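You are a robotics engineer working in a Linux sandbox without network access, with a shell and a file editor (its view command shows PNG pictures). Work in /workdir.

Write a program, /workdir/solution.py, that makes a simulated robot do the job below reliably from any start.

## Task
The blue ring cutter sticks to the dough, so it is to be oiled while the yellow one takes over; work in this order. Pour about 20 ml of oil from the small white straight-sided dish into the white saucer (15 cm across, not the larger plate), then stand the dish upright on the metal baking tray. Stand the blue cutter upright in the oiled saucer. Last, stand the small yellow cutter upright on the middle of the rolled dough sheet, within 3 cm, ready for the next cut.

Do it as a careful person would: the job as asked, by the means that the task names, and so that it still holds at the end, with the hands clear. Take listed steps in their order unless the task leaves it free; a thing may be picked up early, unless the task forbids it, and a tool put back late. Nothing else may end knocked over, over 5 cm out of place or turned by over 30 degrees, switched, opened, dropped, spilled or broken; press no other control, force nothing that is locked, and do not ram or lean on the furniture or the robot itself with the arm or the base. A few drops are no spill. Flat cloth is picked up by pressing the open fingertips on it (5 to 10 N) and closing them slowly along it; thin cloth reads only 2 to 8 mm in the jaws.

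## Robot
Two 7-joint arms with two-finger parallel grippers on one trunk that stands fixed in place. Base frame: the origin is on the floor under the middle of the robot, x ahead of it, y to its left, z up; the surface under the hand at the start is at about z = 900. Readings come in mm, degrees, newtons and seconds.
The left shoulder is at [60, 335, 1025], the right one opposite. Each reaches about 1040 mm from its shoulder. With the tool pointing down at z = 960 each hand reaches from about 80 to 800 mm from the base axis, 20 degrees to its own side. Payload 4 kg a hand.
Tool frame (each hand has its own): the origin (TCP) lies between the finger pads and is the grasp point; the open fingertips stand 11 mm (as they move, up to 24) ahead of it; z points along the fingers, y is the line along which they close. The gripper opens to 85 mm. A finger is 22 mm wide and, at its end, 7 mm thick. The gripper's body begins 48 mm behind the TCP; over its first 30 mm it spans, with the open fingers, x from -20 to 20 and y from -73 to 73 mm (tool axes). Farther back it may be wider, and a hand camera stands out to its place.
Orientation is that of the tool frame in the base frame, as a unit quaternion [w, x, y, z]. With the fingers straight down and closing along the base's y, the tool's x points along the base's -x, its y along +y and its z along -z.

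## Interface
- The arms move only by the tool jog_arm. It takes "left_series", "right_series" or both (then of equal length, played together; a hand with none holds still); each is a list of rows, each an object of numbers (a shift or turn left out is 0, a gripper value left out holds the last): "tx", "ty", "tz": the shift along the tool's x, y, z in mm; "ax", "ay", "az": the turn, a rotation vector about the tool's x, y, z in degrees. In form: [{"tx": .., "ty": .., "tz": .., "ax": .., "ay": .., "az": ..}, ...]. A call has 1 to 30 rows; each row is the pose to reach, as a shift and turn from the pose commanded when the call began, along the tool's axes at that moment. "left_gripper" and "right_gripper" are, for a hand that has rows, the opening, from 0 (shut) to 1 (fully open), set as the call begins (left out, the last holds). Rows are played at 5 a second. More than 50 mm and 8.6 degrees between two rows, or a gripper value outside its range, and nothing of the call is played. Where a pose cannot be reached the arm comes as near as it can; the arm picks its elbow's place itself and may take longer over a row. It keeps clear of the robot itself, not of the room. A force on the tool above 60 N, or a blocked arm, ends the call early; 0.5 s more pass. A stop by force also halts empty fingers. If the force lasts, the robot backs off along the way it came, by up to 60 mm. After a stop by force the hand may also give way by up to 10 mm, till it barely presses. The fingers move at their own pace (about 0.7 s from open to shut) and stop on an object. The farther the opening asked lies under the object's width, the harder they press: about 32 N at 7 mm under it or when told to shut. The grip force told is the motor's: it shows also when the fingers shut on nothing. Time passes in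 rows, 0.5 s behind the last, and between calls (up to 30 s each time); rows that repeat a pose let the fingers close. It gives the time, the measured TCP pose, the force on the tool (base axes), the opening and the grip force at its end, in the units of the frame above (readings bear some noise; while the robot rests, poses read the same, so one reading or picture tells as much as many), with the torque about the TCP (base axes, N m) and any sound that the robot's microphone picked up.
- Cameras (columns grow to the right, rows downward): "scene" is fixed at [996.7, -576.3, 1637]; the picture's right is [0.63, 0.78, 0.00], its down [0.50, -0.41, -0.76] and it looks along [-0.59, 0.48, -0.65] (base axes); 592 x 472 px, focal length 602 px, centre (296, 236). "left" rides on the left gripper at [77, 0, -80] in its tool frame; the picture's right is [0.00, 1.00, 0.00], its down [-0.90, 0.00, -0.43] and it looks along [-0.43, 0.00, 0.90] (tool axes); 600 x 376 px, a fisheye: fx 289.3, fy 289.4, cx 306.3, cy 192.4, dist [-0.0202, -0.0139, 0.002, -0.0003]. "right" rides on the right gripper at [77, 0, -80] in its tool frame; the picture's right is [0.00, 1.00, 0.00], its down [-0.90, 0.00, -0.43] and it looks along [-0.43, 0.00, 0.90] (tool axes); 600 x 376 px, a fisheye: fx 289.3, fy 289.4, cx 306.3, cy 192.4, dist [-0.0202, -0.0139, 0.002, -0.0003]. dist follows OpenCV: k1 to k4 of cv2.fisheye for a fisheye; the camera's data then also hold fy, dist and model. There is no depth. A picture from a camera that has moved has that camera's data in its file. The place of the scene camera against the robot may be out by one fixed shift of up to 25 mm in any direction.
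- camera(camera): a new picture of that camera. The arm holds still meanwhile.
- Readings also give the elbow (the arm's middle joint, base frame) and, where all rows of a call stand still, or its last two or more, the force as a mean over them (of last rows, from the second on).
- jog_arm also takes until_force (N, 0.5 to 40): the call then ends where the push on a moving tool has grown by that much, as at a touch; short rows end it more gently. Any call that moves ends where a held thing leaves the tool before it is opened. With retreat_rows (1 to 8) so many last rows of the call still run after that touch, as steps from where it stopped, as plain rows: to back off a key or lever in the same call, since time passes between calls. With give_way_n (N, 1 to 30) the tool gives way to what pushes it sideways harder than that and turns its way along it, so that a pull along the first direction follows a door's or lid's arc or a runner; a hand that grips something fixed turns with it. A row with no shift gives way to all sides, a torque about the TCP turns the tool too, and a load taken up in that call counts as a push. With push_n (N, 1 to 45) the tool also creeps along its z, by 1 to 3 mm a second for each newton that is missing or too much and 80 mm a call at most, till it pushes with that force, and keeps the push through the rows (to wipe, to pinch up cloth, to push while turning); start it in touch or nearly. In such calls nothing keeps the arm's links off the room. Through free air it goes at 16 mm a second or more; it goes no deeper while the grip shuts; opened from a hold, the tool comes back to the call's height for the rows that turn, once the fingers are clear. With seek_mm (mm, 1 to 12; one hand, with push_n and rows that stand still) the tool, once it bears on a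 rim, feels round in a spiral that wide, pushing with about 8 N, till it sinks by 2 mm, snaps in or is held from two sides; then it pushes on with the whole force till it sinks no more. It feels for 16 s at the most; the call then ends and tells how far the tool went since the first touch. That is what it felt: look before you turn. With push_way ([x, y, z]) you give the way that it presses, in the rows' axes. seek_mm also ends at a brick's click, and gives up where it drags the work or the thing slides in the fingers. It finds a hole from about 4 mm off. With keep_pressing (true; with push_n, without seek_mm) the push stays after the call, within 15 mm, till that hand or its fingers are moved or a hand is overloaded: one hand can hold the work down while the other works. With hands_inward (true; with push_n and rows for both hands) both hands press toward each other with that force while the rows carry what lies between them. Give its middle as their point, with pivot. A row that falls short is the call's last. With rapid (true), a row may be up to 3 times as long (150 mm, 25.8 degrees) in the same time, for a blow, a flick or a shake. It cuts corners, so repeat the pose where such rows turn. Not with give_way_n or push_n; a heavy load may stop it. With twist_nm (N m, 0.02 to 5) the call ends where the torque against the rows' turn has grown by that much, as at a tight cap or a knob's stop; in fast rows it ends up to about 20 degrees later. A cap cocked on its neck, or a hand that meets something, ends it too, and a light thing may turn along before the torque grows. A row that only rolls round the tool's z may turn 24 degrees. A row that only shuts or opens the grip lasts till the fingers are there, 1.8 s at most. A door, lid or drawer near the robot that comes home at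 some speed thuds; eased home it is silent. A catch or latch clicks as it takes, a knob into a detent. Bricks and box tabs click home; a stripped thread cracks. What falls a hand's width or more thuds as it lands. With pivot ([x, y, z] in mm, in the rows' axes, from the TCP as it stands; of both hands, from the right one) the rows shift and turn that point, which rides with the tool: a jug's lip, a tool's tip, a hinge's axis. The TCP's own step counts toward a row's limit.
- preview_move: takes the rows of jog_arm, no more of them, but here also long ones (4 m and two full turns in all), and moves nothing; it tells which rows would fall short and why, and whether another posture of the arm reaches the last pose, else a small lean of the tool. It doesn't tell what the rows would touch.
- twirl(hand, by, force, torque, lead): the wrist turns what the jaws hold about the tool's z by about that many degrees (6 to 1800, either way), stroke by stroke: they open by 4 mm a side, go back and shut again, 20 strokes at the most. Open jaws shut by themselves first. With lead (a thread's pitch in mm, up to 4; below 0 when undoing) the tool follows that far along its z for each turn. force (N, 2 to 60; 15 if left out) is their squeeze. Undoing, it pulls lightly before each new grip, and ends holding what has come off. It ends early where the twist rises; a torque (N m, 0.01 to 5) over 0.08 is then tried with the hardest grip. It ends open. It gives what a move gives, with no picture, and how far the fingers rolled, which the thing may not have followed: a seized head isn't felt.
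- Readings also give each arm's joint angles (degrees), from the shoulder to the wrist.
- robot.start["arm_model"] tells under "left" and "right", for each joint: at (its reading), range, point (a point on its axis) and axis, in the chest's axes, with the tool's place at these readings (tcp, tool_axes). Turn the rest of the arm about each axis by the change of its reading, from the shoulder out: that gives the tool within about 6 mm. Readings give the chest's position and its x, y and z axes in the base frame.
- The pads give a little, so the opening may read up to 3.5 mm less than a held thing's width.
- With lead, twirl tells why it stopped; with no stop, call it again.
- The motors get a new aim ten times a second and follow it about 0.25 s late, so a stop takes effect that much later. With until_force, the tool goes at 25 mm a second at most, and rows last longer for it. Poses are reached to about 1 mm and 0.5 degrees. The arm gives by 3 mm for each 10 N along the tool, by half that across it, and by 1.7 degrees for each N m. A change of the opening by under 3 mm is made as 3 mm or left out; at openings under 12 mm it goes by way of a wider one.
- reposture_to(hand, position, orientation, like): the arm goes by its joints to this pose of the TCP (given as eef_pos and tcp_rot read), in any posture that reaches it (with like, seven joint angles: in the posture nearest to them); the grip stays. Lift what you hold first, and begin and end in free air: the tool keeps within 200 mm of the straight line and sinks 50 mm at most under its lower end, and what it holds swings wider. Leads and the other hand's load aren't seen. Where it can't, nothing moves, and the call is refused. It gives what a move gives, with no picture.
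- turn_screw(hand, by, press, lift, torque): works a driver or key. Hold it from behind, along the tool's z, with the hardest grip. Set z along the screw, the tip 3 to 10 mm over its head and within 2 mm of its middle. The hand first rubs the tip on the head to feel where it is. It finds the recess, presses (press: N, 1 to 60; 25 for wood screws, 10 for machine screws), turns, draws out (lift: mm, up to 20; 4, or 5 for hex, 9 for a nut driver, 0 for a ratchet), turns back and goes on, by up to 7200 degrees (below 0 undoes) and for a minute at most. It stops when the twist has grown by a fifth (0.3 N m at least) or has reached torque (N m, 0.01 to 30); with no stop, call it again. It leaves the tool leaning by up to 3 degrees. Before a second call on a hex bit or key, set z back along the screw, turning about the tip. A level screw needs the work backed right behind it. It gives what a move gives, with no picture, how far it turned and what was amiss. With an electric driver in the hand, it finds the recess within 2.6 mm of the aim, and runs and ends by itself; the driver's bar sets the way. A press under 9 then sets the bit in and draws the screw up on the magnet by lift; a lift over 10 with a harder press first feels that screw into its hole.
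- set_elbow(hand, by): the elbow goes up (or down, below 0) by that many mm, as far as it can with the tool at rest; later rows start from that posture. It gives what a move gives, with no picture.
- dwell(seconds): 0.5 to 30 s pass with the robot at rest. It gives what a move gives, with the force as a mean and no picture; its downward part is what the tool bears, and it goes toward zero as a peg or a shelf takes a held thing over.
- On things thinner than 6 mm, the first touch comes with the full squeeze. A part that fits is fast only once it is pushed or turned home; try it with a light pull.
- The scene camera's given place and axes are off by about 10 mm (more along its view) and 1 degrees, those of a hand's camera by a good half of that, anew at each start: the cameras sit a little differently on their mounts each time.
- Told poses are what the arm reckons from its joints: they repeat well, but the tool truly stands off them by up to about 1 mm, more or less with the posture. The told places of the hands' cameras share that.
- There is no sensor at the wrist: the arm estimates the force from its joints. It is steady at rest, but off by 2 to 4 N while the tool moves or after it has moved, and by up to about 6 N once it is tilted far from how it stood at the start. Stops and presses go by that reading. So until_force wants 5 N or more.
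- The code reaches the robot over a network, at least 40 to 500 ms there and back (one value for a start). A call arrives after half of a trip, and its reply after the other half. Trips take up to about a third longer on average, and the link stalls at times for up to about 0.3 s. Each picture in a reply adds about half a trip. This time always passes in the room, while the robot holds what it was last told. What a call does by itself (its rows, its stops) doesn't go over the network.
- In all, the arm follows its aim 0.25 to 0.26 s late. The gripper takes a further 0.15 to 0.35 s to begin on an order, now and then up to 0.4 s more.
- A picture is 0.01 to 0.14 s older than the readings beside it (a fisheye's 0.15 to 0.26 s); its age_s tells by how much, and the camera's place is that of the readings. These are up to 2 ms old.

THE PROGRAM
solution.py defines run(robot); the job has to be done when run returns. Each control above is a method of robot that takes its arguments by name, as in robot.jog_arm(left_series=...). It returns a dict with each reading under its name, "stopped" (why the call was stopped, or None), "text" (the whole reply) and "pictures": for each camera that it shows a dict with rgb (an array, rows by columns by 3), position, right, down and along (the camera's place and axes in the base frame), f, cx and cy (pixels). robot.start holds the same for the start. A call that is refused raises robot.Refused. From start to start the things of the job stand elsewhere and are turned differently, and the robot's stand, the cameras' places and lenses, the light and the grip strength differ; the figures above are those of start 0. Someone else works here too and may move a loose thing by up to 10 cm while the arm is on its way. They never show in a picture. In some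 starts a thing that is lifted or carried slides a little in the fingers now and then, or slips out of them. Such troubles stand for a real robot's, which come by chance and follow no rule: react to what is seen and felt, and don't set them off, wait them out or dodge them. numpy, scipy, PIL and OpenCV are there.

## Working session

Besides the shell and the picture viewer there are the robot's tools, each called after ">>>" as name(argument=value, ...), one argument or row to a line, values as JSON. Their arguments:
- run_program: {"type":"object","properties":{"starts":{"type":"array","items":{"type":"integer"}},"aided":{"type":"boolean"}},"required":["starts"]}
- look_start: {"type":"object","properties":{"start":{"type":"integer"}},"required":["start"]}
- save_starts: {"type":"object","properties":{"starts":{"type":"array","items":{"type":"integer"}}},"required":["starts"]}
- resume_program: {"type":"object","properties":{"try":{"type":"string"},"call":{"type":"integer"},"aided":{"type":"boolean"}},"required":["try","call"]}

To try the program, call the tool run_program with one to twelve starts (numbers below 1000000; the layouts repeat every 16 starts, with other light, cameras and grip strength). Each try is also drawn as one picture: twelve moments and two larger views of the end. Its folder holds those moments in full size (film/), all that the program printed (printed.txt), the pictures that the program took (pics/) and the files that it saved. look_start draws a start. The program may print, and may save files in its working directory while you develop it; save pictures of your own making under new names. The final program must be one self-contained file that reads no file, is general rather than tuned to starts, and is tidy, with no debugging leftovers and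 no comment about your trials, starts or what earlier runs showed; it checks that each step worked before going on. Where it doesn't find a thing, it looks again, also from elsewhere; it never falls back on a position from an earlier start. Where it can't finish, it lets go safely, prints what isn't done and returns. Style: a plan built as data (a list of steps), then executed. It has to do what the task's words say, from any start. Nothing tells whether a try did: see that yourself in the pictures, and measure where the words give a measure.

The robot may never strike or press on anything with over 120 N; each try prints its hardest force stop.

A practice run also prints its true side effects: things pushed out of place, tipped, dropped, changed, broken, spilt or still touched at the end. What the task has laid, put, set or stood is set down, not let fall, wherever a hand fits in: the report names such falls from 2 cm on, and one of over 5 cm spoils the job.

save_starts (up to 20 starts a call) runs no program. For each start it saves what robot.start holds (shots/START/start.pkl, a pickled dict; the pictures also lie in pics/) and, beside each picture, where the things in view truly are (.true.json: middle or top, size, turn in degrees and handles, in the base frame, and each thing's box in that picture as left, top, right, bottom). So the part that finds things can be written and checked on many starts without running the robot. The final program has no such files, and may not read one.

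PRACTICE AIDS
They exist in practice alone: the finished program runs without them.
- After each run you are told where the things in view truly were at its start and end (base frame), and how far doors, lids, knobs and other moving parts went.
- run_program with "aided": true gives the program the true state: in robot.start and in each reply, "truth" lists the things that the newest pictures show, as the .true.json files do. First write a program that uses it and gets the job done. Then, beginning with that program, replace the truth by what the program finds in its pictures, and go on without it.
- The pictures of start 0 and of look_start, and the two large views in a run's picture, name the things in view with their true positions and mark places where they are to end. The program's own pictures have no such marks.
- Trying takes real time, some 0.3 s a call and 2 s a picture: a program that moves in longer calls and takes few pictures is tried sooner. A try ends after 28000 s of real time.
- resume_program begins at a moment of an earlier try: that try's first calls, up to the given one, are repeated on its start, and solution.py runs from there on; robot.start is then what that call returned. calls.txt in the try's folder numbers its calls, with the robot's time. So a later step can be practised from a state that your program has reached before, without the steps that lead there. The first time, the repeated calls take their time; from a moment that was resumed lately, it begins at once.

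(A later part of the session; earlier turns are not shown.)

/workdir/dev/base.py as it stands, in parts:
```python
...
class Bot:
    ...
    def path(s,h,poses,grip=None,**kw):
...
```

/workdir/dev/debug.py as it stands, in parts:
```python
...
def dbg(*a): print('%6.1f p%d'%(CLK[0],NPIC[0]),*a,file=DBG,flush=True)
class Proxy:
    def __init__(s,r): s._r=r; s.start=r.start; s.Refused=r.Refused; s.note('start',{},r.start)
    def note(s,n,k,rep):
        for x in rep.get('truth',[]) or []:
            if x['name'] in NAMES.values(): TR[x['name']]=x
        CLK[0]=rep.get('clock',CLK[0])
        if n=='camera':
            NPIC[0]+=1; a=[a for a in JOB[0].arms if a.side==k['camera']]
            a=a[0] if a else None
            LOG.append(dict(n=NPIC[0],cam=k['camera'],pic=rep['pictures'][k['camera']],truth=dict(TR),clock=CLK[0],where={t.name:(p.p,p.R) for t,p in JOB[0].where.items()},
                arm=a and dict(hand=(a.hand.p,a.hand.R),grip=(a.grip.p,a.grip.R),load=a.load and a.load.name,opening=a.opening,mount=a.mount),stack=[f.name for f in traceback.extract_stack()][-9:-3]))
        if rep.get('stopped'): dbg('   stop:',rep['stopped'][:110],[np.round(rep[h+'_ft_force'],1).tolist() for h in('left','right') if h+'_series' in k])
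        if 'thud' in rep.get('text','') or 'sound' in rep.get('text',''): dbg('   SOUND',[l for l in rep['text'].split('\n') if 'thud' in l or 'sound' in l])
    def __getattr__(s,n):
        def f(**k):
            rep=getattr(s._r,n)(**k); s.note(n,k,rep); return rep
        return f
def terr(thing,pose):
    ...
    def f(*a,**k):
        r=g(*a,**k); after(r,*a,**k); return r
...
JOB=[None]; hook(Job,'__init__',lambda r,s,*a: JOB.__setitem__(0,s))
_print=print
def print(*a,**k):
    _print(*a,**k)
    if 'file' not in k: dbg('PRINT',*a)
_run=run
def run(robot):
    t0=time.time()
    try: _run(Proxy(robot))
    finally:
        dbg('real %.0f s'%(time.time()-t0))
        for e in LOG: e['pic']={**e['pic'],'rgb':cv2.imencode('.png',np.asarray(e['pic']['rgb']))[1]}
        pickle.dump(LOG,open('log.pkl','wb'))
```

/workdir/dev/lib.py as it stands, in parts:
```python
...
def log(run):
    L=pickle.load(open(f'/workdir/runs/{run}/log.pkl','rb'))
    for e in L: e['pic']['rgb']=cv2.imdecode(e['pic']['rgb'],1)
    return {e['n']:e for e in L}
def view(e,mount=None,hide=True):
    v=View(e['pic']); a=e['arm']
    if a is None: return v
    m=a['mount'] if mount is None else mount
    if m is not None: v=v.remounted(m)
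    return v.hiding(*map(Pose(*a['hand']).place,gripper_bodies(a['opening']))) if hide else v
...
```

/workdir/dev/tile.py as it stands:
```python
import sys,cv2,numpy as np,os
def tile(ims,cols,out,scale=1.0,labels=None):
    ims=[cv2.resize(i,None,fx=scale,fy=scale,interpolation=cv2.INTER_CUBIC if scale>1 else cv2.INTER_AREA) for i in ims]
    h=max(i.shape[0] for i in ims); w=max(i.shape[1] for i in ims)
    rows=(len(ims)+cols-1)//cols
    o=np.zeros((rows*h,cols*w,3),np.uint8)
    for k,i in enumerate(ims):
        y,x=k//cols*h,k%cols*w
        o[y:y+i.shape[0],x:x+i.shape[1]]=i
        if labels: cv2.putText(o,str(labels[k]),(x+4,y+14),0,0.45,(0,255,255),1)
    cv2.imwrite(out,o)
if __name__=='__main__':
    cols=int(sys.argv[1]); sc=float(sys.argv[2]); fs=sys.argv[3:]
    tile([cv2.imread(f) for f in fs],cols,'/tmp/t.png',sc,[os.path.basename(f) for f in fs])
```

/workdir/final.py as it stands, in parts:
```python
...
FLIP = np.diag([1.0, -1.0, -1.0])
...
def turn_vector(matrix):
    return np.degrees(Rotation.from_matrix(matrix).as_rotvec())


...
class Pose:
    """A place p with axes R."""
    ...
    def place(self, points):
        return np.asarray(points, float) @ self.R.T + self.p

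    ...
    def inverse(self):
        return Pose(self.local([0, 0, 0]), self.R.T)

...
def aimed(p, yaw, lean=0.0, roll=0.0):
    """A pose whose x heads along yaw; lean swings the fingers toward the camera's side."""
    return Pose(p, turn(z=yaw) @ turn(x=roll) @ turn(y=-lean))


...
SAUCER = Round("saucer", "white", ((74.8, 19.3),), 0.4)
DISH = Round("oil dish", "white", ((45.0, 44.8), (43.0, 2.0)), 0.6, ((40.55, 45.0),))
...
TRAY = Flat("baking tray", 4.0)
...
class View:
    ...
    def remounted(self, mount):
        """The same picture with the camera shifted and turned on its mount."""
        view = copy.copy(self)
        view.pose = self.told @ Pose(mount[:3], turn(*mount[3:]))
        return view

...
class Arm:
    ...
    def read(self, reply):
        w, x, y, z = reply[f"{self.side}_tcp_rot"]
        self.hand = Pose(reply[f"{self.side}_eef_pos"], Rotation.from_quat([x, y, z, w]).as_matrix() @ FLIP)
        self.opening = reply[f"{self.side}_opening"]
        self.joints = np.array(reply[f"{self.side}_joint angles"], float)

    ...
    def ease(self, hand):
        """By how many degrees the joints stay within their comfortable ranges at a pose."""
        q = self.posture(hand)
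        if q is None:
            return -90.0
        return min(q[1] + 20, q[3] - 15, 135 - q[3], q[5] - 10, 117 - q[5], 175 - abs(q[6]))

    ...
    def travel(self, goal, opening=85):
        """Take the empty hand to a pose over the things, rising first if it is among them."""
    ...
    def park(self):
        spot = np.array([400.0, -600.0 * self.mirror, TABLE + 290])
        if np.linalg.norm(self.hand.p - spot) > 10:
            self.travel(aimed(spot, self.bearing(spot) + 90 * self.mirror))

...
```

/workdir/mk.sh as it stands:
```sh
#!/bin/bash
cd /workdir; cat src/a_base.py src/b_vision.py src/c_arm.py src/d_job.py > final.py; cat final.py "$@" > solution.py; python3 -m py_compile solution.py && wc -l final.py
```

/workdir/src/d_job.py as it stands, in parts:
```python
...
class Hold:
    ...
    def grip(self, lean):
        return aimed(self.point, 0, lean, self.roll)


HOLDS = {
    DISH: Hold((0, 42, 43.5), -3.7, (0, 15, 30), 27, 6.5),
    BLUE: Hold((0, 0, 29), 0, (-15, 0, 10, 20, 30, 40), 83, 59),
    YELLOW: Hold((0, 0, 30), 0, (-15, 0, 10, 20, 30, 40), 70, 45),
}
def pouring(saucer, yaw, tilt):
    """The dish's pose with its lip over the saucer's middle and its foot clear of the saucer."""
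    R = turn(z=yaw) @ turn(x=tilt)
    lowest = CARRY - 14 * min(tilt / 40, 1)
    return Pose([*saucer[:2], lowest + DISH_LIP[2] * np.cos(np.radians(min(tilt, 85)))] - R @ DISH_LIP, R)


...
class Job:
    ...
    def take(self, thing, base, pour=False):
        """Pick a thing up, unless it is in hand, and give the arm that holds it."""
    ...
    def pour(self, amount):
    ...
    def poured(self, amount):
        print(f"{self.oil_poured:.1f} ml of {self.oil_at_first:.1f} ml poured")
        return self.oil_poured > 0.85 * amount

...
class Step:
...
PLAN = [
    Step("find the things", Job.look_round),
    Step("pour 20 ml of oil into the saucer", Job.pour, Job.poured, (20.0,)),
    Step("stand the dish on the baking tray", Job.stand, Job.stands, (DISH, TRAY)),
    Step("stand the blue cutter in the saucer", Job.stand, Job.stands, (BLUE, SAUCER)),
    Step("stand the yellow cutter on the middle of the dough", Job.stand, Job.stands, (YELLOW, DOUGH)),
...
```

```bash
cd /workdir; ls runs | tail -5; sed -n '/PRINT 20/,$p' runs/012_start0/debug.txt | head -60; echo; head -50 runs/012_start10/debug.txt; grep -h real runs/012*/debug.txt
```

```text
011_start3
012_start0
012_start10
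012_start3
012_start5
 122.7 p26 PRINT 20.9 ml of 28.6 ml poured
 128.9 p26 carried to [445. 320. 940.] yaw-b -60 ease 41 q [-28.  26. -37.  91.  13.  71.  52.]
 128.9 p27 inhand oil dish sup 0.84 seen 0.59 d [-0.2 -0.5 -0. ] [0.4 0.3] err [-1.1 -0.2  0.8] tilt 0.4/0
 128.9 p27 find baking tray hand [455. 330. 900.] sup 0.65 seen 0.39 err [ 0. 10.]
 131.7 p28 inhand oil dish sup 0.88 seen 0.59 d [ 0.1  0.5 -0.1] [0. 0.] err [-1.2 -0.9  0.3] tilt 0.4/1
 136.7 p28    stop: stopped in row 12 (left hand): the force on the tool changed by as much as was asked; the commanded pose now l [[0.7, -0.7, -1.5]]
 139.0 p28 fingers 27 -> 26.8 z 948.3 q [-28.  28. -36.  95.  14.  66.  50.]
 143.8 p29 find baking tray hand [450. 325. 900.] sup 0.50 seen 0.91 err [-5.  5.]
 146.5 p30 find oil dish hand NONE
 153.6 p32 find oil dish hand NONE
 155.8 p33 find oil dish hand NONE
 163.1 p34 find oil dish hand NONE
 166.4 p35 find oil dish hand NONE
 174.3 p36 find oil dish hand NONE
 177.6 p37 find oil dish hand [440. 321. 901.] sup 0.81 seen 0.41 err [-6.7  1.1 -3.7] tilt 1.1/0
 177.6 p37 SEARCHED oil dish
 181.1 p38 find oil dish hand NONE
 188.2 p40 find oil dish hand NONE
 190.3 p41 find oil dish hand NONE
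 197.6 p42 find oil dish hand NONE
 200.9 p43 find oil dish hand NONE
 208.8 p44 find oil dish hand NONE
 212.1 p45 find oil dish hand [440. 322. 901.] sup 0.82 seen 0.40 err [-6.6  1.5 -3.5] tilt 1.1/0
 212.1 p45 SEARCHED oil dish
 215.6 p46 find oil dish hand NONE
 222.9 p48 find oil dish hand NONE
 225.1 p49 find oil dish hand NONE
 232.6 p50 find oil dish hand NONE
 235.8 p51 find oil dish hand NONE
 243.8 p52 find oil dish hand NONE
 247.1 p53 find oil dish hand [440. 321. 901.] sup 0.79 seen 0.39 err [-6.8  1.3 -3.7] tilt 0.9/0
 247.1 p53 SEARCHED oil dish
 247.1 p53 PRINT the oil dish cannot be seen clearly
 247.1 p54 choose oil dish left lean -0 yaw-b -70
 252.1 p55 find oil dish hand [445. 321. 904.] sup 0.65 seen 0.86 err [-2.2  0.5 -0.5] tilt 1.6/0
 257.9 p56 find oil dish hand [445. 320. 905.] sup 0.74 seen 0.72 err [-1.7 -0.1  0.3] tilt 1.1/0
 260.6 p56 fingers 0 -> 6.8 z 947.2 q [-22.  27. -30.  95.  13.  66.  60.]
 260.6 p57 inhand oil dish sup 0.85 seen 0.57 d [-0.8 -0.6  0.8] [-0.   1.1] err [-1.2  0.2  0.5] tilt 1.1/0
 263.5 p58 inhand oil dish sup 0.86 seen 0.57 d [ 0.7  0.1 -0.1] [-0.  -0.3] err [-1.  -0.9  0.1] tilt 0.2/1
 265.5 p58 carried to [450. 325. 940.] yaw-b -70 ease 42 q [-23.  26. -30.  90.  11.  71.  62.]
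 265.5 p59 inhand oil dish sup 0.87 seen 0.57 d [-0.4  0.  -0.1] [-0.1 -0.3] err [-1.2 -0.9  0.2] tilt 0.7/1
 265.5 p59 find baking tray hand [455. 320. 900.] sup 0.64 seen 0.37 err [0. 0.]
 268.3 p60 inhand oil dish sup 0.94 seen 0.57 d [-0.2 -0.   0.1] [-0.   0.2] err [-1.2 -0.4  0.5] tilt 0.4/1
 273.1 p60    stop: stopped in row 11 (left hand): the force on the tool changed by as much as was asked; the commanded pose now l [[0.8, 0.3, -2.1]]
 275.7 p60 fingers 27 -> 27.1 z 947.4 q [-23.  28. -31.  94.  13.  66.  60.]
 280.5 p61 find baking tray hand [450. 325. 900.] sup 0.52 seen 0.89 err [-5.  5.]
 283.1 p62 find oil dish hand NONE
 290.3 p64 find oil dish hand NONE
 292.4 p65 find oil dish hand NONE
 299.4 p66 find oil dish hand NONE
 302.7 p67 find oil dish hand NONE
 310.6 p68 find oil dish hand [451. 328. 901.] sup 0.91 seen 1.00 err [-0.6  2.5 -3.5] tilt 2.1/0
 310.6 p68 SEARCHED oil dish
 313.1 p69 find oil dish hand NONE
 320.2 p71 find oil dish hand NONE
 322.3 p72 find oil dish hand NONE
 329.4 p73 find oil dish hand NONE
 332.7 p74 find oil dish hand NONE
 340.5 p75 find oil dish hand [451. 328. 901.] sup 0.91 seen 1.01 err [-0.6  2.2 -3.1] tilt 2.1/0
 340.5 p75 SEARCHED oil dish

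  10.7 p1 choose oil dish left lean 15 yaw-b -20
  19.5 p2 find saucer hand [ 327. -277.  909.] sup 1.00 seen 1.00 err [-3.  -5.2  9.2] tilt 0.0/0
  35.8 p6 calib sup 1.00 [-2.65 -2.52  8.42 -0.19 -0.84  0.37] err [ 1.5 -1.3 -0. ] tilt 0.0/0
  44.7 p9 choose oil dish left lean 15 yaw-b -30
  53.1 p10 find oil dish hand [339.  33. 900.] sup 0.96 seen 0.81 err [ 1.7 -0.8 -0.6] tilt 0.4/0
  58.9 p11 find oil dish hand [338.  33. 900.] sup 0.91 seen 0.71 err [ 1.2 -1.  -0.8] tilt 0.2/0
  61.6 p11 fingers 0 -> 6.8 z 942.9 q [ 16.  19. -20. 108.  -9.  45.  47.]
  61.6 p12 inhand oil dish sup 0.98 seen 0.56 d [4.4 1.7 0.9] [-1.5 -0.1] err [ 1.  -0.6 -0.4] tilt 1.5/2
  64.7 p13 inhand oil dish sup 0.98 seen 0.57 d [-0.1  0.2 -0.1] [-0.1 -0.1] err [ 1.3 -0.4  0. ] tilt 0.4/0
  69.8 p13 carried to [ 375. -261.  940.] yaw-b -12 ease 40 q [ 50.  44. -13.  55.   3.  67.  15.]
  69.8 p14 inhand oil dish sup 0.76 seen 0.56 d [-0.3  0.  -0. ] [0.3 0.4] err [ 1.8 -0.9 -0.7] tilt 0.4/0
  69.8 p14 find saucer hand [ 332. -273.  900.] sup 1.00 seen 0.45 err [ 1.9 -0.5 -0.3] tilt 0.3/0
  74.6 p15 inhand oil dish sup 0.80 seen 0.57 d [ 0.5 -0.5 -0.5] [-0.5 -0.6] err [ 1.3 -1.2 -0.8] tilt 17.4/18
  74.6 p15    gauge tilt 17.4 27.1 kept 119.6
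  78.3 p16 inhand oil dish sup 0.76 seen 0.57 d [ 0.2 -0.2 -0.2] [-0.1 -0.1] err [ 1.6 -0.7 -0.6] tilt 23.9/24
  78.3 p16    gauge tilt 23.9 27.5 kept 96.0
  82.0 p17 inhand oil dish sup 0.81 seen 0.58 d [-0.3 -0.1 -0.2] [0.2 0.1] err [ 1.6 -0.7 -0.6] tilt 30.1/30
  82.0 p17    gauge tilt 30.1 26.9 kept 72.4
  85.8 p18 inhand oil dish sup 0.82 seen 0.58 d [0.3 0.3 0.1] [-0.1 -0.1] err [ 2.1 -1.  -1.1] tilt 36.2/36
  85.8 p18    gauge tilt 36.2 27.2 kept 53.7
  89.5 p19 inhand oil dish sup 0.87 seen 0.57 d [-0.3 -0.5 -0.5] [-0.2 -0.1] err [ 2.2  0.1 -1.1] tilt 41.6/42
  89.5 p19    gauge tilt 41.6 27.5 kept 41.0
  94.8 p19 PRINT the left arm did not arrive: out of reach
 108.8 p19 carried to [339.  33. 940.] yaw-b -30 ease 29 q [ 20.  14. -16. 106.  -9.  51.  46.]
 111.4 p20 inhand oil dish sup 0.98 seen 0.56 d [-0.3  0.7  1.5] [0.6 0.4] err [ 1.9 -0.3 -0.5] tilt 0.6/0
 116.5 p20    stop: stopped in row 13 (left hand): the force on the tool changed by as much as was asked; the commanded pose now l [[-1.0, 1.5, -1.7]]
 118.9 p20 fingers 27 -> 27.2 z 943.1 q [ 20.  17. -17. 110. -10.  44.  48.]
 121.2 p21 choose oil dish left lean 15 yaw-b -30
 124.4 p22 find oil dish hand [339.  33. 900.] sup 0.92 seen 0.82 err [ 1.3 -1.4 -0.5] tilt 0.4/0
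 130.2 p23 find oil dish hand [339.  33. 900.] sup 0.91 seen 0.71 err [ 0.9 -1.2 -0.7] tilt 0.2/0
 132.9 p23 fingers 0 -> 7.6 z 944.1 q [ 19.  19. -17. 108. -10.  46.  48.]
 132.9 p24 inhand oil dish sup 0.98 seen 0.58 d [5.7 1.4 0.9] [-1.5 -0.2] err [ 1.7 -0.4 -0.5] tilt 1.5/2
 135.9 p25 inhand oil dish sup 0.98 seen 0.58 d [-0.  -0.   0.4] [-0.2  0.1] err [ 1.3 -0.2 -0.2] tilt 0.5/1
 141.0 p25 carried to [ 375. -260.  940.] yaw-b -12 ease 39 q [ 50.  45. -12.  54.   3.  68.  15.]
 141.0 p26 inhand oil dish sup 0.81 seen 0.59 d [ 1.8  0.  -0.3] [ 0.1 -2.4] err [ 1.6 -1.  -0.2] tilt 2.3/2
 141.0 p26 find saucer hand [ 332. -273.  900.] sup 1.00 seen 0.46 err [ 1.9 -0.6 -0.1] tilt 0.3/0
 145.6 p27 inhand oil dish sup 0.83 seen 0.59 d [ 0.  -0.4 -0.7] [-0.2 -0.1] err [ 1.9 -0.4 -0.1] tilt 17.6/18
 145.6 p27    gauge tilt 17.6 12.0 kept 118.8
 149.3 p28 inhand oil dish sup 0.86 seen 0.60 d [ 0.3 -0.4 -0. ] [-0.3 -0.2] err [ 1.9 -0.9 -0.2] tilt 23.9/24
 149.3 p28    gauge tilt 23.9 14.7 kept 95.9
 153.0 p29 inhand oil dish sup 0.88 seen 0.59 d [-0.2  0.4 -0.3] [0.2 0.1] err [ 1.9 -0.7 -0.4] tilt 30.0/30
 153.0 p29    gauge tilt 30.0 15.6 kept 72.8
 156.7 p30 inhand oil dish sup 0.91 seen 0.60 d [ 0.2 -0.4  0.2] [-0.2 -0.2] err [ 1.1 -0.2  0. ] tilt 36.0/36
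 156.7 p30    gauge tilt 36.0 16.2 kept 54.1
 160.4 p31 inhand oil dish sup 0.89 seen 0.58 d [-0.2 -0.1  0.1] [-0.3 -0.2] err [ 1.6 -0.8 -0. ] tilt 41.7/42
 160.4 p31    gauge tilt 41.7 15.8 kept 40.7
 164.1 p32 inhand oil dish sup 0.89 seen 0.60 d [ 0.2  0.2 -0.6] [0.2 0.1] err [ 1.6 -0.4 -1. ] tilt 48.2/49
 164.1 p32    gauge tilt 48.2 16.1 kept 29.4
 165.2 p32 PRINT the left arm did not arrive: out of reach
 176.7 p32 carried to [339.  33. 940.] yaw-b -30 ease 32 q [ 23.  15. -15. 102.  -6.  56.  43.]
 554.9 p124 real 1295 s
 888.6 p183 real 2427 s
 998.7 p166 real 2200 s
 536.5 p111 real 1287 s
```

```bash
cd /workdir; cat > /tmp/a.py <<'E'
import sys,time; sys.path.insert(0,'/workdir/dev')
from lib import *
ims=[];lab=[]
for run,ns in (('012_start0',(29,30,32)),('012_start3',(29,30,32)),('012_start5',(29,30,32)),('012_start10',None)):
    L=log(run)
    if ns is None:
        k=min(n for n,e in L.items() if 'stands' in e['stack']); ns=(k,k+1,k+3)
    for n in ns:
        ims.append(L[n]['pic']['rgb'][...,::-1]); lab.append(f'{run} {n}')
tile(ims,3,'/tmp/t.png',1,lab)
E
python3 /tmp/a.py; grep -n "PRINT\|UNTW\|stop" runs/012_start10/debug.txt | head -30; sed -n 1,60p runs/012_start10/calls.txt | cut -c1-200 | tail -15
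```

```text
23:  94.8 p19 PRINT the left arm did not arrive: out of reach
26: 116.5 p20    stop: stopped in row 13 (left hand): the force on the tool changed by as much as was asked; the commanded pose now l [[-1.0, 1.5, -1.7]]
49: 165.2 p32 PRINT the left arm did not arrive: out of reach
52: 184.3 p33    stop: stopped in row 12 (left hand): the force on the tool changed by as much as was asked; the commanded pose now l [[0.4, 1.4, -1.4]]
73: 229.5 p44 PRINT the left arm did not arrive: out of reach
76: 248.3 p45    stop: stopped in row 13 (left hand): the force on the tool changed by as much as was asked; the commanded pose now l [[-0.5, 0.9, -1.7]]
97: 293.9 p56 PRINT the left arm did not arrive: out of reach
100: 312.2 p57    stop: stopped in row 13 (left hand): the force on the tool changed by as much as was asked; the commanded pose now l [[-0.1, 0.0, -1.4]]
139: 399.1 p77 PRINT 20.7 ml of 27.2 ml poured
144: 417.2 p79    stop: stopped in row 12 (left hand): the force on the tool changed by as much as was asked; the commanded pose now l [[-0.7, 1.1, -1.5]]
160: 493.3 p94 UNTWIST right [-38.  18.   1.  58.  -0. 104.  91.]
172: 536.6 p104 PRINT the oil dish cannot be seen clearly
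184: 562.7 p111    stop: stopped in row 13 (left hand): the force on the tool changed by as much as was asked; the commanded pose now l [[0.6, 0.8, -2.0]]
196: 613.2 p122 PRINT the oil dish is nowhere to be seen
207: 643.2 p129    stop: stopped in row 13 (left hand): the force on the tool changed by as much as was asked; the commanded pose now l [[-0.4, 0.5, -1.2]]
219: 693.6 p140 PRINT the oil dish is nowhere to be seen
230: 723.4 p147    stop: stopped in row 11 (left hand): the force on the tool changed by as much as was asked; the commanded pose now l [[-0.9, 0.9, -0.4]]
249: 804.6 p165 PRINT the oil dish is nowhere to be seen
260: 834.2 p172    stop: stopped in row 11 (left hand): the force on the tool changed by as much as was asked; the commanded pose now l [[-0.1, 0.8, 0.6]]
272: 885.2 p183 PRINT the oil dish is nowhere to be seen
273: 888.6 p183 PRINT not done: stand the dish on the baking tray
274: 888.6 p183 PRINT not done: stand the blue cutter in the saucer
275: 888.6 p183 PRINT not done: stand the yellow cutter on the middle of the dough
46 99.3 s jog_arm
47 103.9 s jog_arm
48 108.8 s jog_arm
49 111.4 s jog_arm
50 111.4 s camera
51 113.4 s jog_arm
52 116.5 s jog_arm
53 118.9 s jog_arm
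54 121.2 s jog_arm
55 121.3 s camera
56 124.4 s jog_arm
57 124.4 s camera
58 126.4 s jog_arm
59 130.2 s jog_arm
60 130.3 s camera
```

View /tmp/t.png

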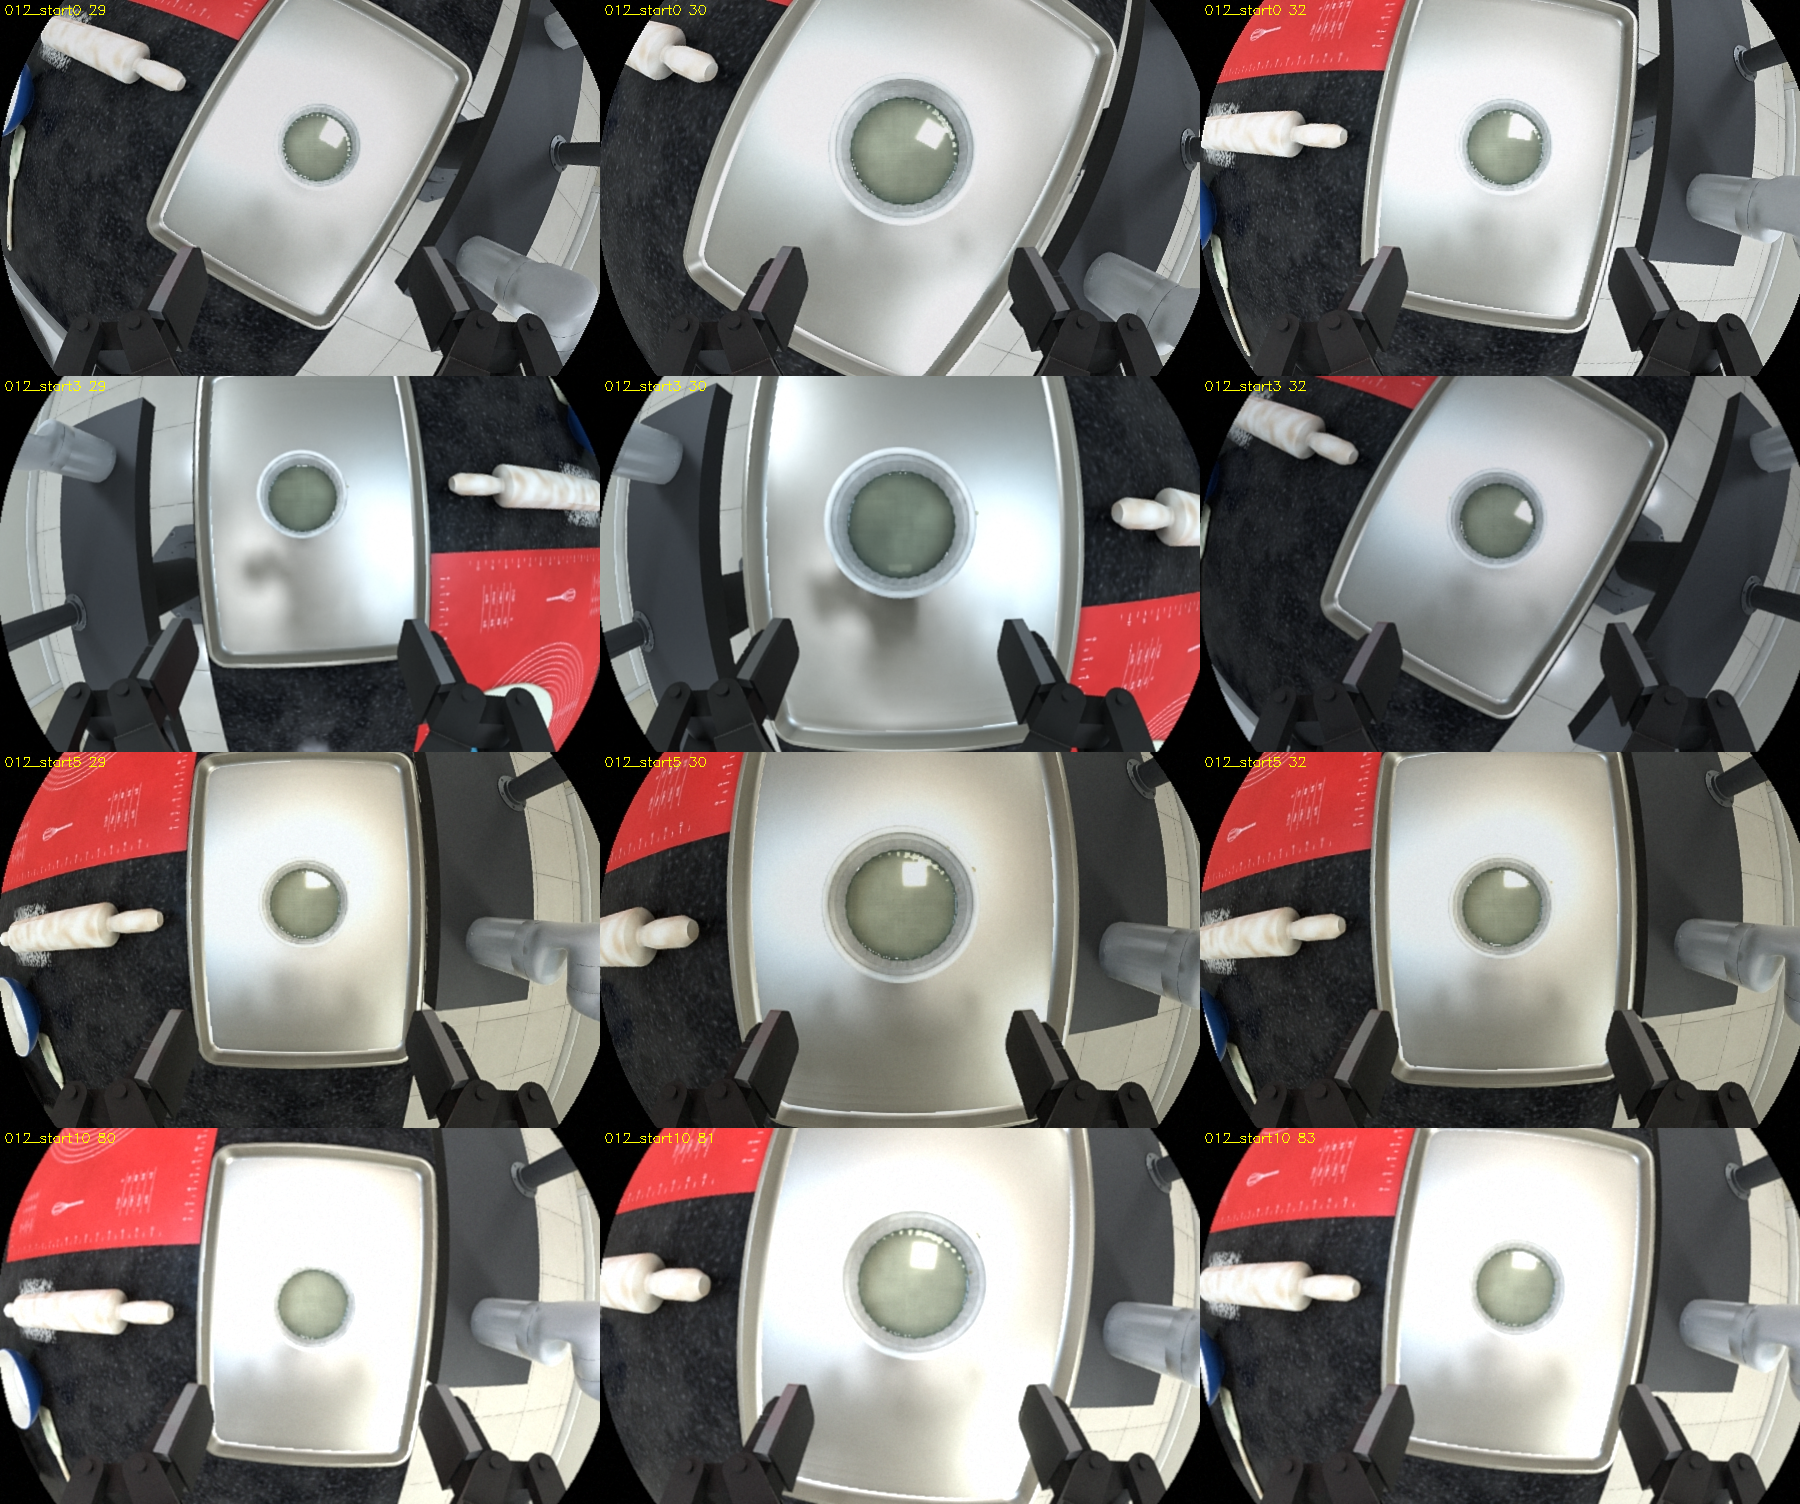

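```bash
cd /workdir; cat > dev/exp_prev.py <<'E'

# ---- experiment: previews, then pour on the bare counter
def rows_for(arm,hands):
    out=[]
    for h in hands:
        step=arm.hand.inverse()@h
        out.append(dict(zip(("tx","ty","tz","ax","ay","az"),np.r_[FLIP@step.p,FLIP@turn_vector(step.R)].tolist())))
    return out
def x_preview(job):
    arm=job.arms[0]; grip=HOLDS[DISH].grip(15); s=np.array([330.,-272,900])
    arm.travel(aimed([375,-200,1030],-70))
    for yb in (-72,-42,-12,18,48):
        yaw=-62+yb
        hands=[pouring(s,yaw,t)@grip for t in (0,20,40,50,60,70,80)]
        r=job.robot.preview_move(left_series=rows_for(arm,hands))
        dbg('PREVIEW',yb,[round(arm.ease(h)) for h in hands],{k:v for k,v in r.items() if k not in('truth','pictures')})
    arm.park()
def x_spill(job):
    arm=job.take(DISH,TRAY,pour=True)
    real=job.where[SAUCER]
    job.where[SAUCER]=Pose(job.taken_from.place([0,-45,0]))
    job.sight=lambda *a,**k:0
    job.pouring_yaw=lambda a,g:(20,job.taken_from.yaw)
    job.pour(20.0); job.poured(20.0)
PLAN[:]=[PLAN[0],Step('preview',x_preview),Step('spill',x_spill)]
ATTEMPTS=1
E
python3 - <<'E'
p='/workdir/dev/debug.py'; s=open(p).read()
s=s.replace("""        def f(**k):
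            rep=""","""        def f(**k):
            if CLK[0]>LIMIT[0] or NTROUBLE[0]>LIMIT[1]: raise Abort()
            rep=""")
s=s.replace("class Proxy:","class Abort(BaseException): pass\nLIMIT=[520,3]; NTROUBLE=[0]\nclass Proxy:")
s=s.replace("    if 'file' not in k: dbg('PRINT',*a)","    if 'file' not in k: dbg('PRINT',*a); NTROUBLE[0]+=isinstance(a[0],Exception)")
s=s.replace("    try: _run(Proxy(robot))\n","    try: _run(Proxy(robot))\n    except Abort: _print('ABORTED (practice limit)')\n")
s=s.replace("clock=CLK[0],where=","clock=CLK[0],scene_mount=JOB[0].scene_mount,where=")
open(p,'w').write(s)
p='/workdir/dev/lib.py'; s=open(p).read()
s=s.replace("    if a is None: return v\n","    if a is None: return v if e.get('scene_mount') is None else v.remounted(e['scene_mount'])\n")
open(p,'w').write(s)
E
./mk.sh dev/debug.py dev/exp_prev.py
```

```text
1094 final.py
```

>>> run_program(
  starts=[0,7],
  aided=true,
)

```text
start 0: the program ran to its end; ended at 138 s after 73 calls; force stops 0; side effects: spilled 24 ml or g; something was spilt; picture: runs/013_start0/film.png
truly, at the start (base frame, mm): oil dish middle [386.0, 60.0, 923.0], turned -172.0 degrees; saucer middle [459.0, -92.0, 910.0], turned 2.0 degrees; baking tray middle [455.0, 320.0, 909.0], turned -90.0 degrees; round dough cutter middle [702.0, -82.0, 925.0], turned -83.0 degrees; small dough cutter middle [382.0, -464.0, 917.0], turned -57.0 degrees; dough sheet middle [789.0, -116.0, 904.0]; dough scrap middle [652.0, -195.0, 904.0]; dough round middle [674.0, -154.0, 906.0]
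truly, at the end (base frame, mm): oil dish middle [390.0, 70.0, 923.0], turned -177.0 degrees; saucer middle [459.0, -92.0, 910.0], turned 2.0 degrees; baking tray middle [455.0, 320.0, 909.0], turned -90.0 degrees; round dough cutter middle [702.0, -82.0, 925.0], turned -83.0 degrees; small dough cutter middle [382.0, -464.0, 917.0], turned -57.0 degrees; dough sheet middle [789.0, -116.0, 904.0]; large dough cutter middle [660.0, -700.0, 917.0], turned -40.0 degrees
truly, parts that move: top left chest drawer slides from 0 (shut) to 475 (open) mm: 0 at the start, 0 to 0 on the way, 0 at the end; left table cupboard door turns from 0 (shut) to 108 (open) degrees: 0 at the start, 0 to 0 on the way, 0 at the end
20.2 ml of 28.3 ml poured
the left arm did not arrive: out of reach

start 7: the program ran to its end; ended at 166 s after 76 calls; force stops 0; side effects: spilled 18 ml or g; oil dish was dropped, not set down; something was spilt; picture: runs/013_start7/film.png
truly, at the start (base frame, mm): oil dish middle [459.0, 12.0, 923.0], turned 89.0 degrees; saucer middle [457.0, -142.0, 910.0], turned 91.0 degrees; baking tray middle [405.0, 270.0, 909.0], turned -90.0 degrees; round dough cutter middle [652.0, -132.0, 925.0], turned -83.0 degrees; small dough cutter middle [473.0, -291.0, 917.0], turned -109.0 degrees; dough sheet middle [739.0, -166.0, 904.0]; dough scrap middle [602.0, -245.0, 904.0]; dough round middle [634.0, -264.0, 905.0]; dough round middle [624.0, -204.0, 906.0]; rolling pin middle [780.0, 290.0, 928.0], turned 2.0 degrees
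truly, at the end (base frame, mm): oil dish middle [412.0, 7.0, 923.0], turned 90.0 degrees; saucer middle [457.0, -142.0, 910.0], turned 91.0 degrees; baking tray middle [405.0, 270.0, 909.0], turned -90.0 degrees; round dough cutter middle [652.0, -132.0, 925.0], turned -83.0 degrees; small dough cutter middle [473.0, -291.0, 917.0], turned -109.0 degrees; dough sheet middle [739.0, -166.0, 904.0]; large dough cutter middle [610.0, -750.0, 917.0], turned -40.0 degrees
19.7 ml of 30.7 ml poured
```

```bash
cd /workdir; grep PREVIEW runs/013_start0/debug.txt | cut -c1-900; grep -v PREVIEW runs/013_start0/debug.txt | tail -26; echo; grep -v PREVIEW runs/013_start7/debug.txt
```

```text
  49.1 p8 PREVIEW -72 [-90, 27, 20, 1, -1, 19, 16] {'stopped': None, 'text': 'left hand would fall short: row 1, 2 (row 1: joint 4 at its end (1 is at the shoulder); short by 52.0 mm and 24.0 degrees; another posture of the arm reaches the last pose)', 'left hand would fall short': 'row 1, 2 (row 1: joint 4 at its end (1 is at the shoulder); short by 52.0 mm and 24.0 degrees; another posture of the arm reaches the last pose)'}
  49.1 p8 PREVIEW -42 [5, 39, 29, 25, 29, 36, 32] {'stopped': None, 'text': 'every row is in reach', 'every row is in reach': ''}
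  49.1 p8 PREVIEW -12 [38, 45, 51, 50, 46, 40, 33] {'stopped': None, 'text': 'left hand would fall short: row 7 (row 7: the arm would meet the other arm; short by 9.0 mm and 6.0 degrees; no clear posture reaches the last pose from here; it does with the tool turned by [-3.0, -1.0, -15.0] degrees about the base axes)', 'left hand would fall short': 'row 7 (row 7: the arm would meet the other arm; short by 9.0 mm and 6.0 degrees; no clear posture reaches the last pose from here; it does with the tool turned by [-3.0, -1.0, -15.0] degrees about the base axes)'}
  49.1 p8 PREVIEW 18 [49, 42, 26, 17, 9, -7, -90] {'stopped': None, 'text': 'left hand would fall short: row 4, 5, 6, 7 (row 4: the arm would meet the other arm; short by 13.0 mm and 11.0 degrees; no clear posture reaches the last pose from here)', 'left hand would fall short': 'row 4, 5, 6, 7 (row 4: the arm would meet the other arm; short by 13.0 mm and 11.0 degrees; no clear posture reaches the last pose from here)'}
  49.1 p8 PREVIEW 48 [50, 26, -90, -90, -90, -90, -90] {'stopped': None, 'text': 'left hand would fall short: row 3, 4, 5, 6, 7 (row 3: joint 6 at its end (1 is at the shoulder); short by 4.0 mm and 5.0 degrees; no clear posture reaches the last pose from here)', 'left hand would fall short': 'row 3, 4, 5, 6, 7 (row 3: joint 6 at its end (1 is at the shoulder); short by 4.0 mm and 5.0 degrees; no clear posture reaches the last pose from here)'}
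  80.1 p15    gauge tilt 18.6 28.3 kept 115.5
  83.9 p16 inhand oil dish sup 0.97 seen 0.62 d [-0.   0.3  0.2] [-0.  -0.1] err [-1.1 -0.2  0.2] tilt 24.2/24
  83.9 p16    gauge tilt 24.2 29.3 kept 95.1
  87.7 p17 inhand oil dish sup 0.97 seen 0.62 d [ 0.2 -0.2  0.2] [-0.1  0.1] err [-1.7 -1.3  0.2] tilt 30.0/30
  87.7 p17    gauge tilt 30.0 27.2 kept 72.7
  91.5 p18 inhand oil dish sup 0.94 seen 0.62 d [-0.2  0.1 -0. ] [-0.  -0.1] err [-1.9 -0.1  0.1] tilt 35.7/36
  91.5 p18    gauge tilt 35.7 28.5 kept 54.9
  95.3 p19 inhand oil dish sup 0.92 seen 0.62 d [-0.1  0.   0.2] [-0.  -0.1] err [-1.3 -0.5  0.5] tilt 42.2/42
  95.3 p19    gauge tilt 42.2 28.3 kept 39.8
 104.1 p20 inhand oil dish sup 0.97 seen 0.61 d [-0.4  0.2  0.5] [-0.1  0.1] err [-2.2 -0.5  0.1] tilt 60.1/60
 104.1 p20    gauge tilt 60.1 15.1 kept 15.0
 109.7 p21 inhand oil dish sup 0.90 seen 0.61 d [ 0.2  0.6 -0.3] [-0.1 -0.1] err [-2.3 -1.3 -0. ] tilt 65.4/65
 109.7 p21    gauge tilt 65.4 9.2 kept 10.5
 114.8 p22 inhand oil dish sup 0.87 seen 0.60 d [-0.5 -0.5  0.6] [-0.7 -0.5] err [-2.1 -0.8  0.4] tilt 67.6/68
 114.8 p22    gauge tilt 67.6 8.8 kept 8.8
 119.0 p23 inhand oil dish sup 0.99 seen 0.60 d [ 0.1 -0.6 -0.5] [ 0.1 -0.1] err [-2.4 -0.4 -0.3] tilt 56.6/57
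 119.0 p23    gauge tilt 56.6 8.6 kept 18.6
 123.2 p24 inhand oil dish sup 0.94 seen 0.61 d [ 0.  -0.5 -0.1] [0.1 0. ] err [-2.  -0.5 -0. ] tilt 48.3/48
 123.2 p24    gauge tilt 48.3 8.1 kept 29.2
 127.2 p25 inhand oil dish sup 0.92 seen 0.61 d [-0.1  0.4 -0.2] [0.  0.1] err [-2.  -1.  -0.2] tilt 40.6/41
 127.2 p25    gauge tilt 40.6 7.9 kept 43.2
 132.9 p26 inhand oil dish sup 0.99 seen 0.61 d [-0.1  0.9 -0.8] [0.4 0.1] err [-1.3 -0.5  0. ] tilt 0.4/1
 132.9 p26    gauge tilt 0.4 None kept 170.6
 132.9 p26 PRINT 20.2 ml of 28.3 ml poured
 137.9 p26 PRINT the left arm did not arrive: out of reach
 137.9 p26 real 370 s

  19.6 p0 UNTWIST right [-37.  18.   2.  59.  -1. 104.  91.]
  21.6 p1 choose oil dish right lean -0 yaw-b 10
  29.2 p2 find saucer hand [ 457. -145.  895.] sup 1.00 seen 1.00 err [-0.3 -3.4 -5.5] tilt 0.0/0
  47.6 p6 calib sup 1.00 [-0.52 -2.58 -5.75  0.28 -0.15 -0.3 ] err [-0.   1.5 -0. ] tilt 0.0/0
  71.1 p9 choose oil dish right lean -0 yaw-b 10
  78.0 p10 find oil dish hand [459.  14. 900.] sup 0.99 seen 0.86 err [ 0.5  1.7 -0.1] tilt 1.0/0
  84.5 p11 find oil dish hand [460.  14. 900.] sup 0.93 seen 0.72 err [1.3 2.1 0. ] tilt 1.0/0
  87.5 p11 fingers 0 -> 7.3 z 943.8 q [ 39.  34. -15.  80.  13.  67.  -5.]
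  87.5 p12 inhand oil dish sup 0.96 seen 0.59 d [2.7 0.1 0.1] [0.4 0.9] err [ 1.1  1.9 -0.2] tilt 1.0/0
  91.1 p13 inhand oil dish sup 0.86 seen 0.59 d [ 0.2  0.1 -0.4] [0.2 0. ] err [ 0.8  1.6 -0.1] tilt 0.0/1
  93.4 p13 carried to [459.  14. 940.] yaw-b 10 ease 46 q [ 39.  31. -15.  77.  12.  72.  -4.]
  93.4 p14 inhand oil dish sup 0.87 seen 0.59 d [-0.3  0.2  0. ] [0.1 0. ] err [ 0.7  1.6 -0.7] tilt 0.1/1
  98.8 p15 inhand oil dish sup 0.88 seen 0.59 d [0.1 0.1 0.2] [-0.2 -0.1] err [1.4 1.8 0.1] tilt 17.8/18
  98.8 p15    gauge tilt 17.8 26.5 kept 118.1
 103.3 p16 inhand oil dish sup 0.88 seen 0.59 d [-0.4  0.1  0. ] [0.1 0. ] err [0.6 1.6 0.2] tilt 23.9/24
 103.3 p16    gauge tilt 23.9 29.8 kept 96.0
 107.6 p17 inhand oil dish sup 0.90 seen 0.59 d [ 0.3 -0.2 -0. ] [0.1 0. ] err [1.4 2.1 0.4] tilt 30.2/30
 107.6 p17    gauge tilt 30.2 30.7 kept 72.2
 112.1 p18 inhand oil dish sup 0.94 seen 0.59 d [-0.2  0.1 -0.1] [-0.1  0. ] err [ 1.4  2.4 -0. ] tilt 36.0/36
 112.1 p18    gauge tilt 36.0 31.5 kept 54.1
 116.4 p19 inhand oil dish sup 0.93 seen 0.58 d [0.3 0.5 0.3] [-0.  -0.1] err [1.1 2.2 0.5] tilt 41.8/42
 116.4 p19    gauge tilt 41.8 31.0 kept 40.6
 125.3 p20 inhand oil dish sup 0.90 seen 0.59 d [-0.2 -0.1 -0.2] [-0.   0.2] err [0.8 2.7 0.9] tilt 57.3/57
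 125.3 p20    gauge tilt 57.3 18.1 kept 17.8
 131.5 p21 inhand oil dish sup 0.92 seen 0.59 d [-0.2 -0.1 -0.1] [ 0.1 -0.1] err [1.3 2.6 0.3] tilt 62.1/62
 131.5 p21    gauge tilt 62.1 13.6 kept 13.2
 137.1 p22 inhand oil dish sup 0.88 seen 0.59 d [ 0.3 -0.1 -0.1] [-0.1  0.1] err [1.2 2.4 0.1] tilt 64.9/65
 137.1 p22    gauge tilt 64.9 10.7 kept 10.8
 141.9 p23 inhand oil dish sup 0.96 seen 0.59 d [-0.  -0.1 -0.2] [ 0.1 -0.1] err [ 0.6  2.5 -0.3] tilt 53.4/53
 141.9 p23    gauge tilt 53.4 11.2 kept 22.3
 146.5 p24 inhand oil dish sup 0.97 seen 0.59 d [-0.2 -0.2  0.3] [0. 0.] err [0.9 1.7 0.4] tilt 45.2/45
 146.5 p24    gauge tilt 45.2 11.0 kept 34.3
 151.2 p25 inhand oil dish sup 0.93 seen 0.59 d [0.1 0.4 0. ] [ 0.1 -0. ] err [1.2 1.7 0.2] tilt 37.1/37
 151.2 p25    gauge tilt 37.1 10.5 kept 51.3
 157.1 p26 inhand oil dish sup 0.87 seen 0.59 d [-0.  -0.4 -0.5] [ 0.2 -0. ] err [ 0.7  2.1 -0.7] tilt 0.2/1
 157.1 p26    gauge tilt 0.2 None kept 170.6
 157.1 p26 PRINT 19.7 ml of 30.7 ml poured
 165.4 p26 real 400 s
```

View /workdir/runs/013_start7/film.png

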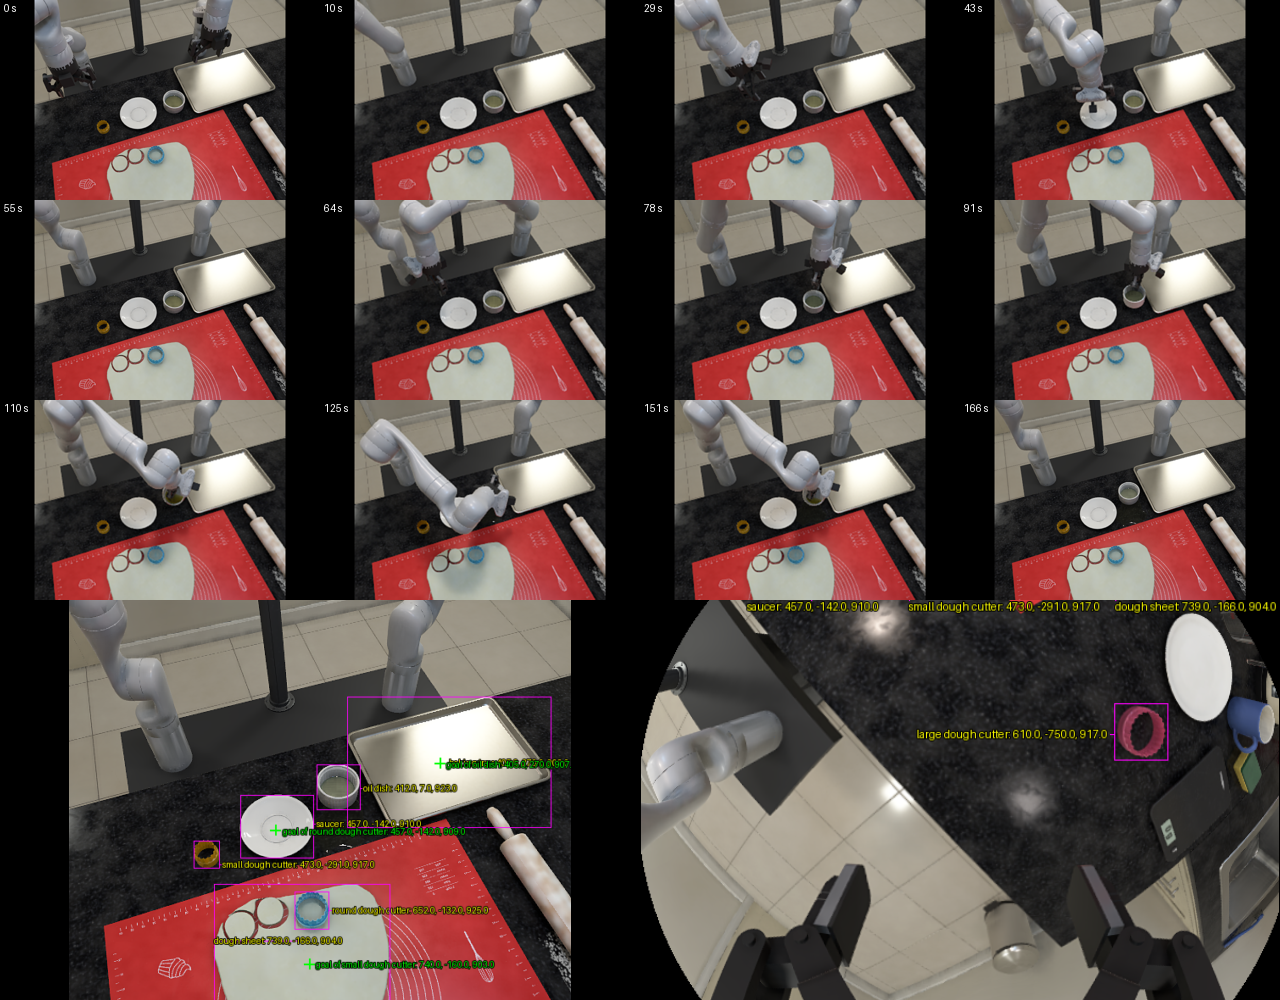

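```bash
cd /workdir; cat > /tmp/a.py <<'E'
import sys,time; sys.path.insert(0,'/workdir/dev')
from lib import *
ims=[];lab=[]
for run,ns in (('013_start0',(15,19,20,22,24,26)),('013_start7',(15,19,20,22,24,26))):
    L=log(run)
    for n in ns:
        ims.append(L[n]['pic']['rgb'][...,::-1]); lab.append(f'{run} {n}')
tile(ims,3,'/tmp/t.png',1,lab)
E
python3 /tmp/a.py; cat runs/013_start7/printed.txt;  cat runs/008_start5/printed.txt | tail -20
```

```text
19.7 ml of 30.7 ml poured
pour yaw -70 29.075354071619316
[459.2, 13.7, 974.7] [421.0, -2.0, 954.0] 0
STOP stopped in row 10 (left hand): the force on the tool changed by as much as was asked; the commanded pose now lies on the row's line, as far along as the tool got
left go [458.5  14.  935.4] err [ 0.9 -0.8 11. ] 0.18 q [37.4, 33.3, 1.7, 79.3, -4.2, 69.7, 35.4] model [ 81.  68. -35.] t 96.8
```

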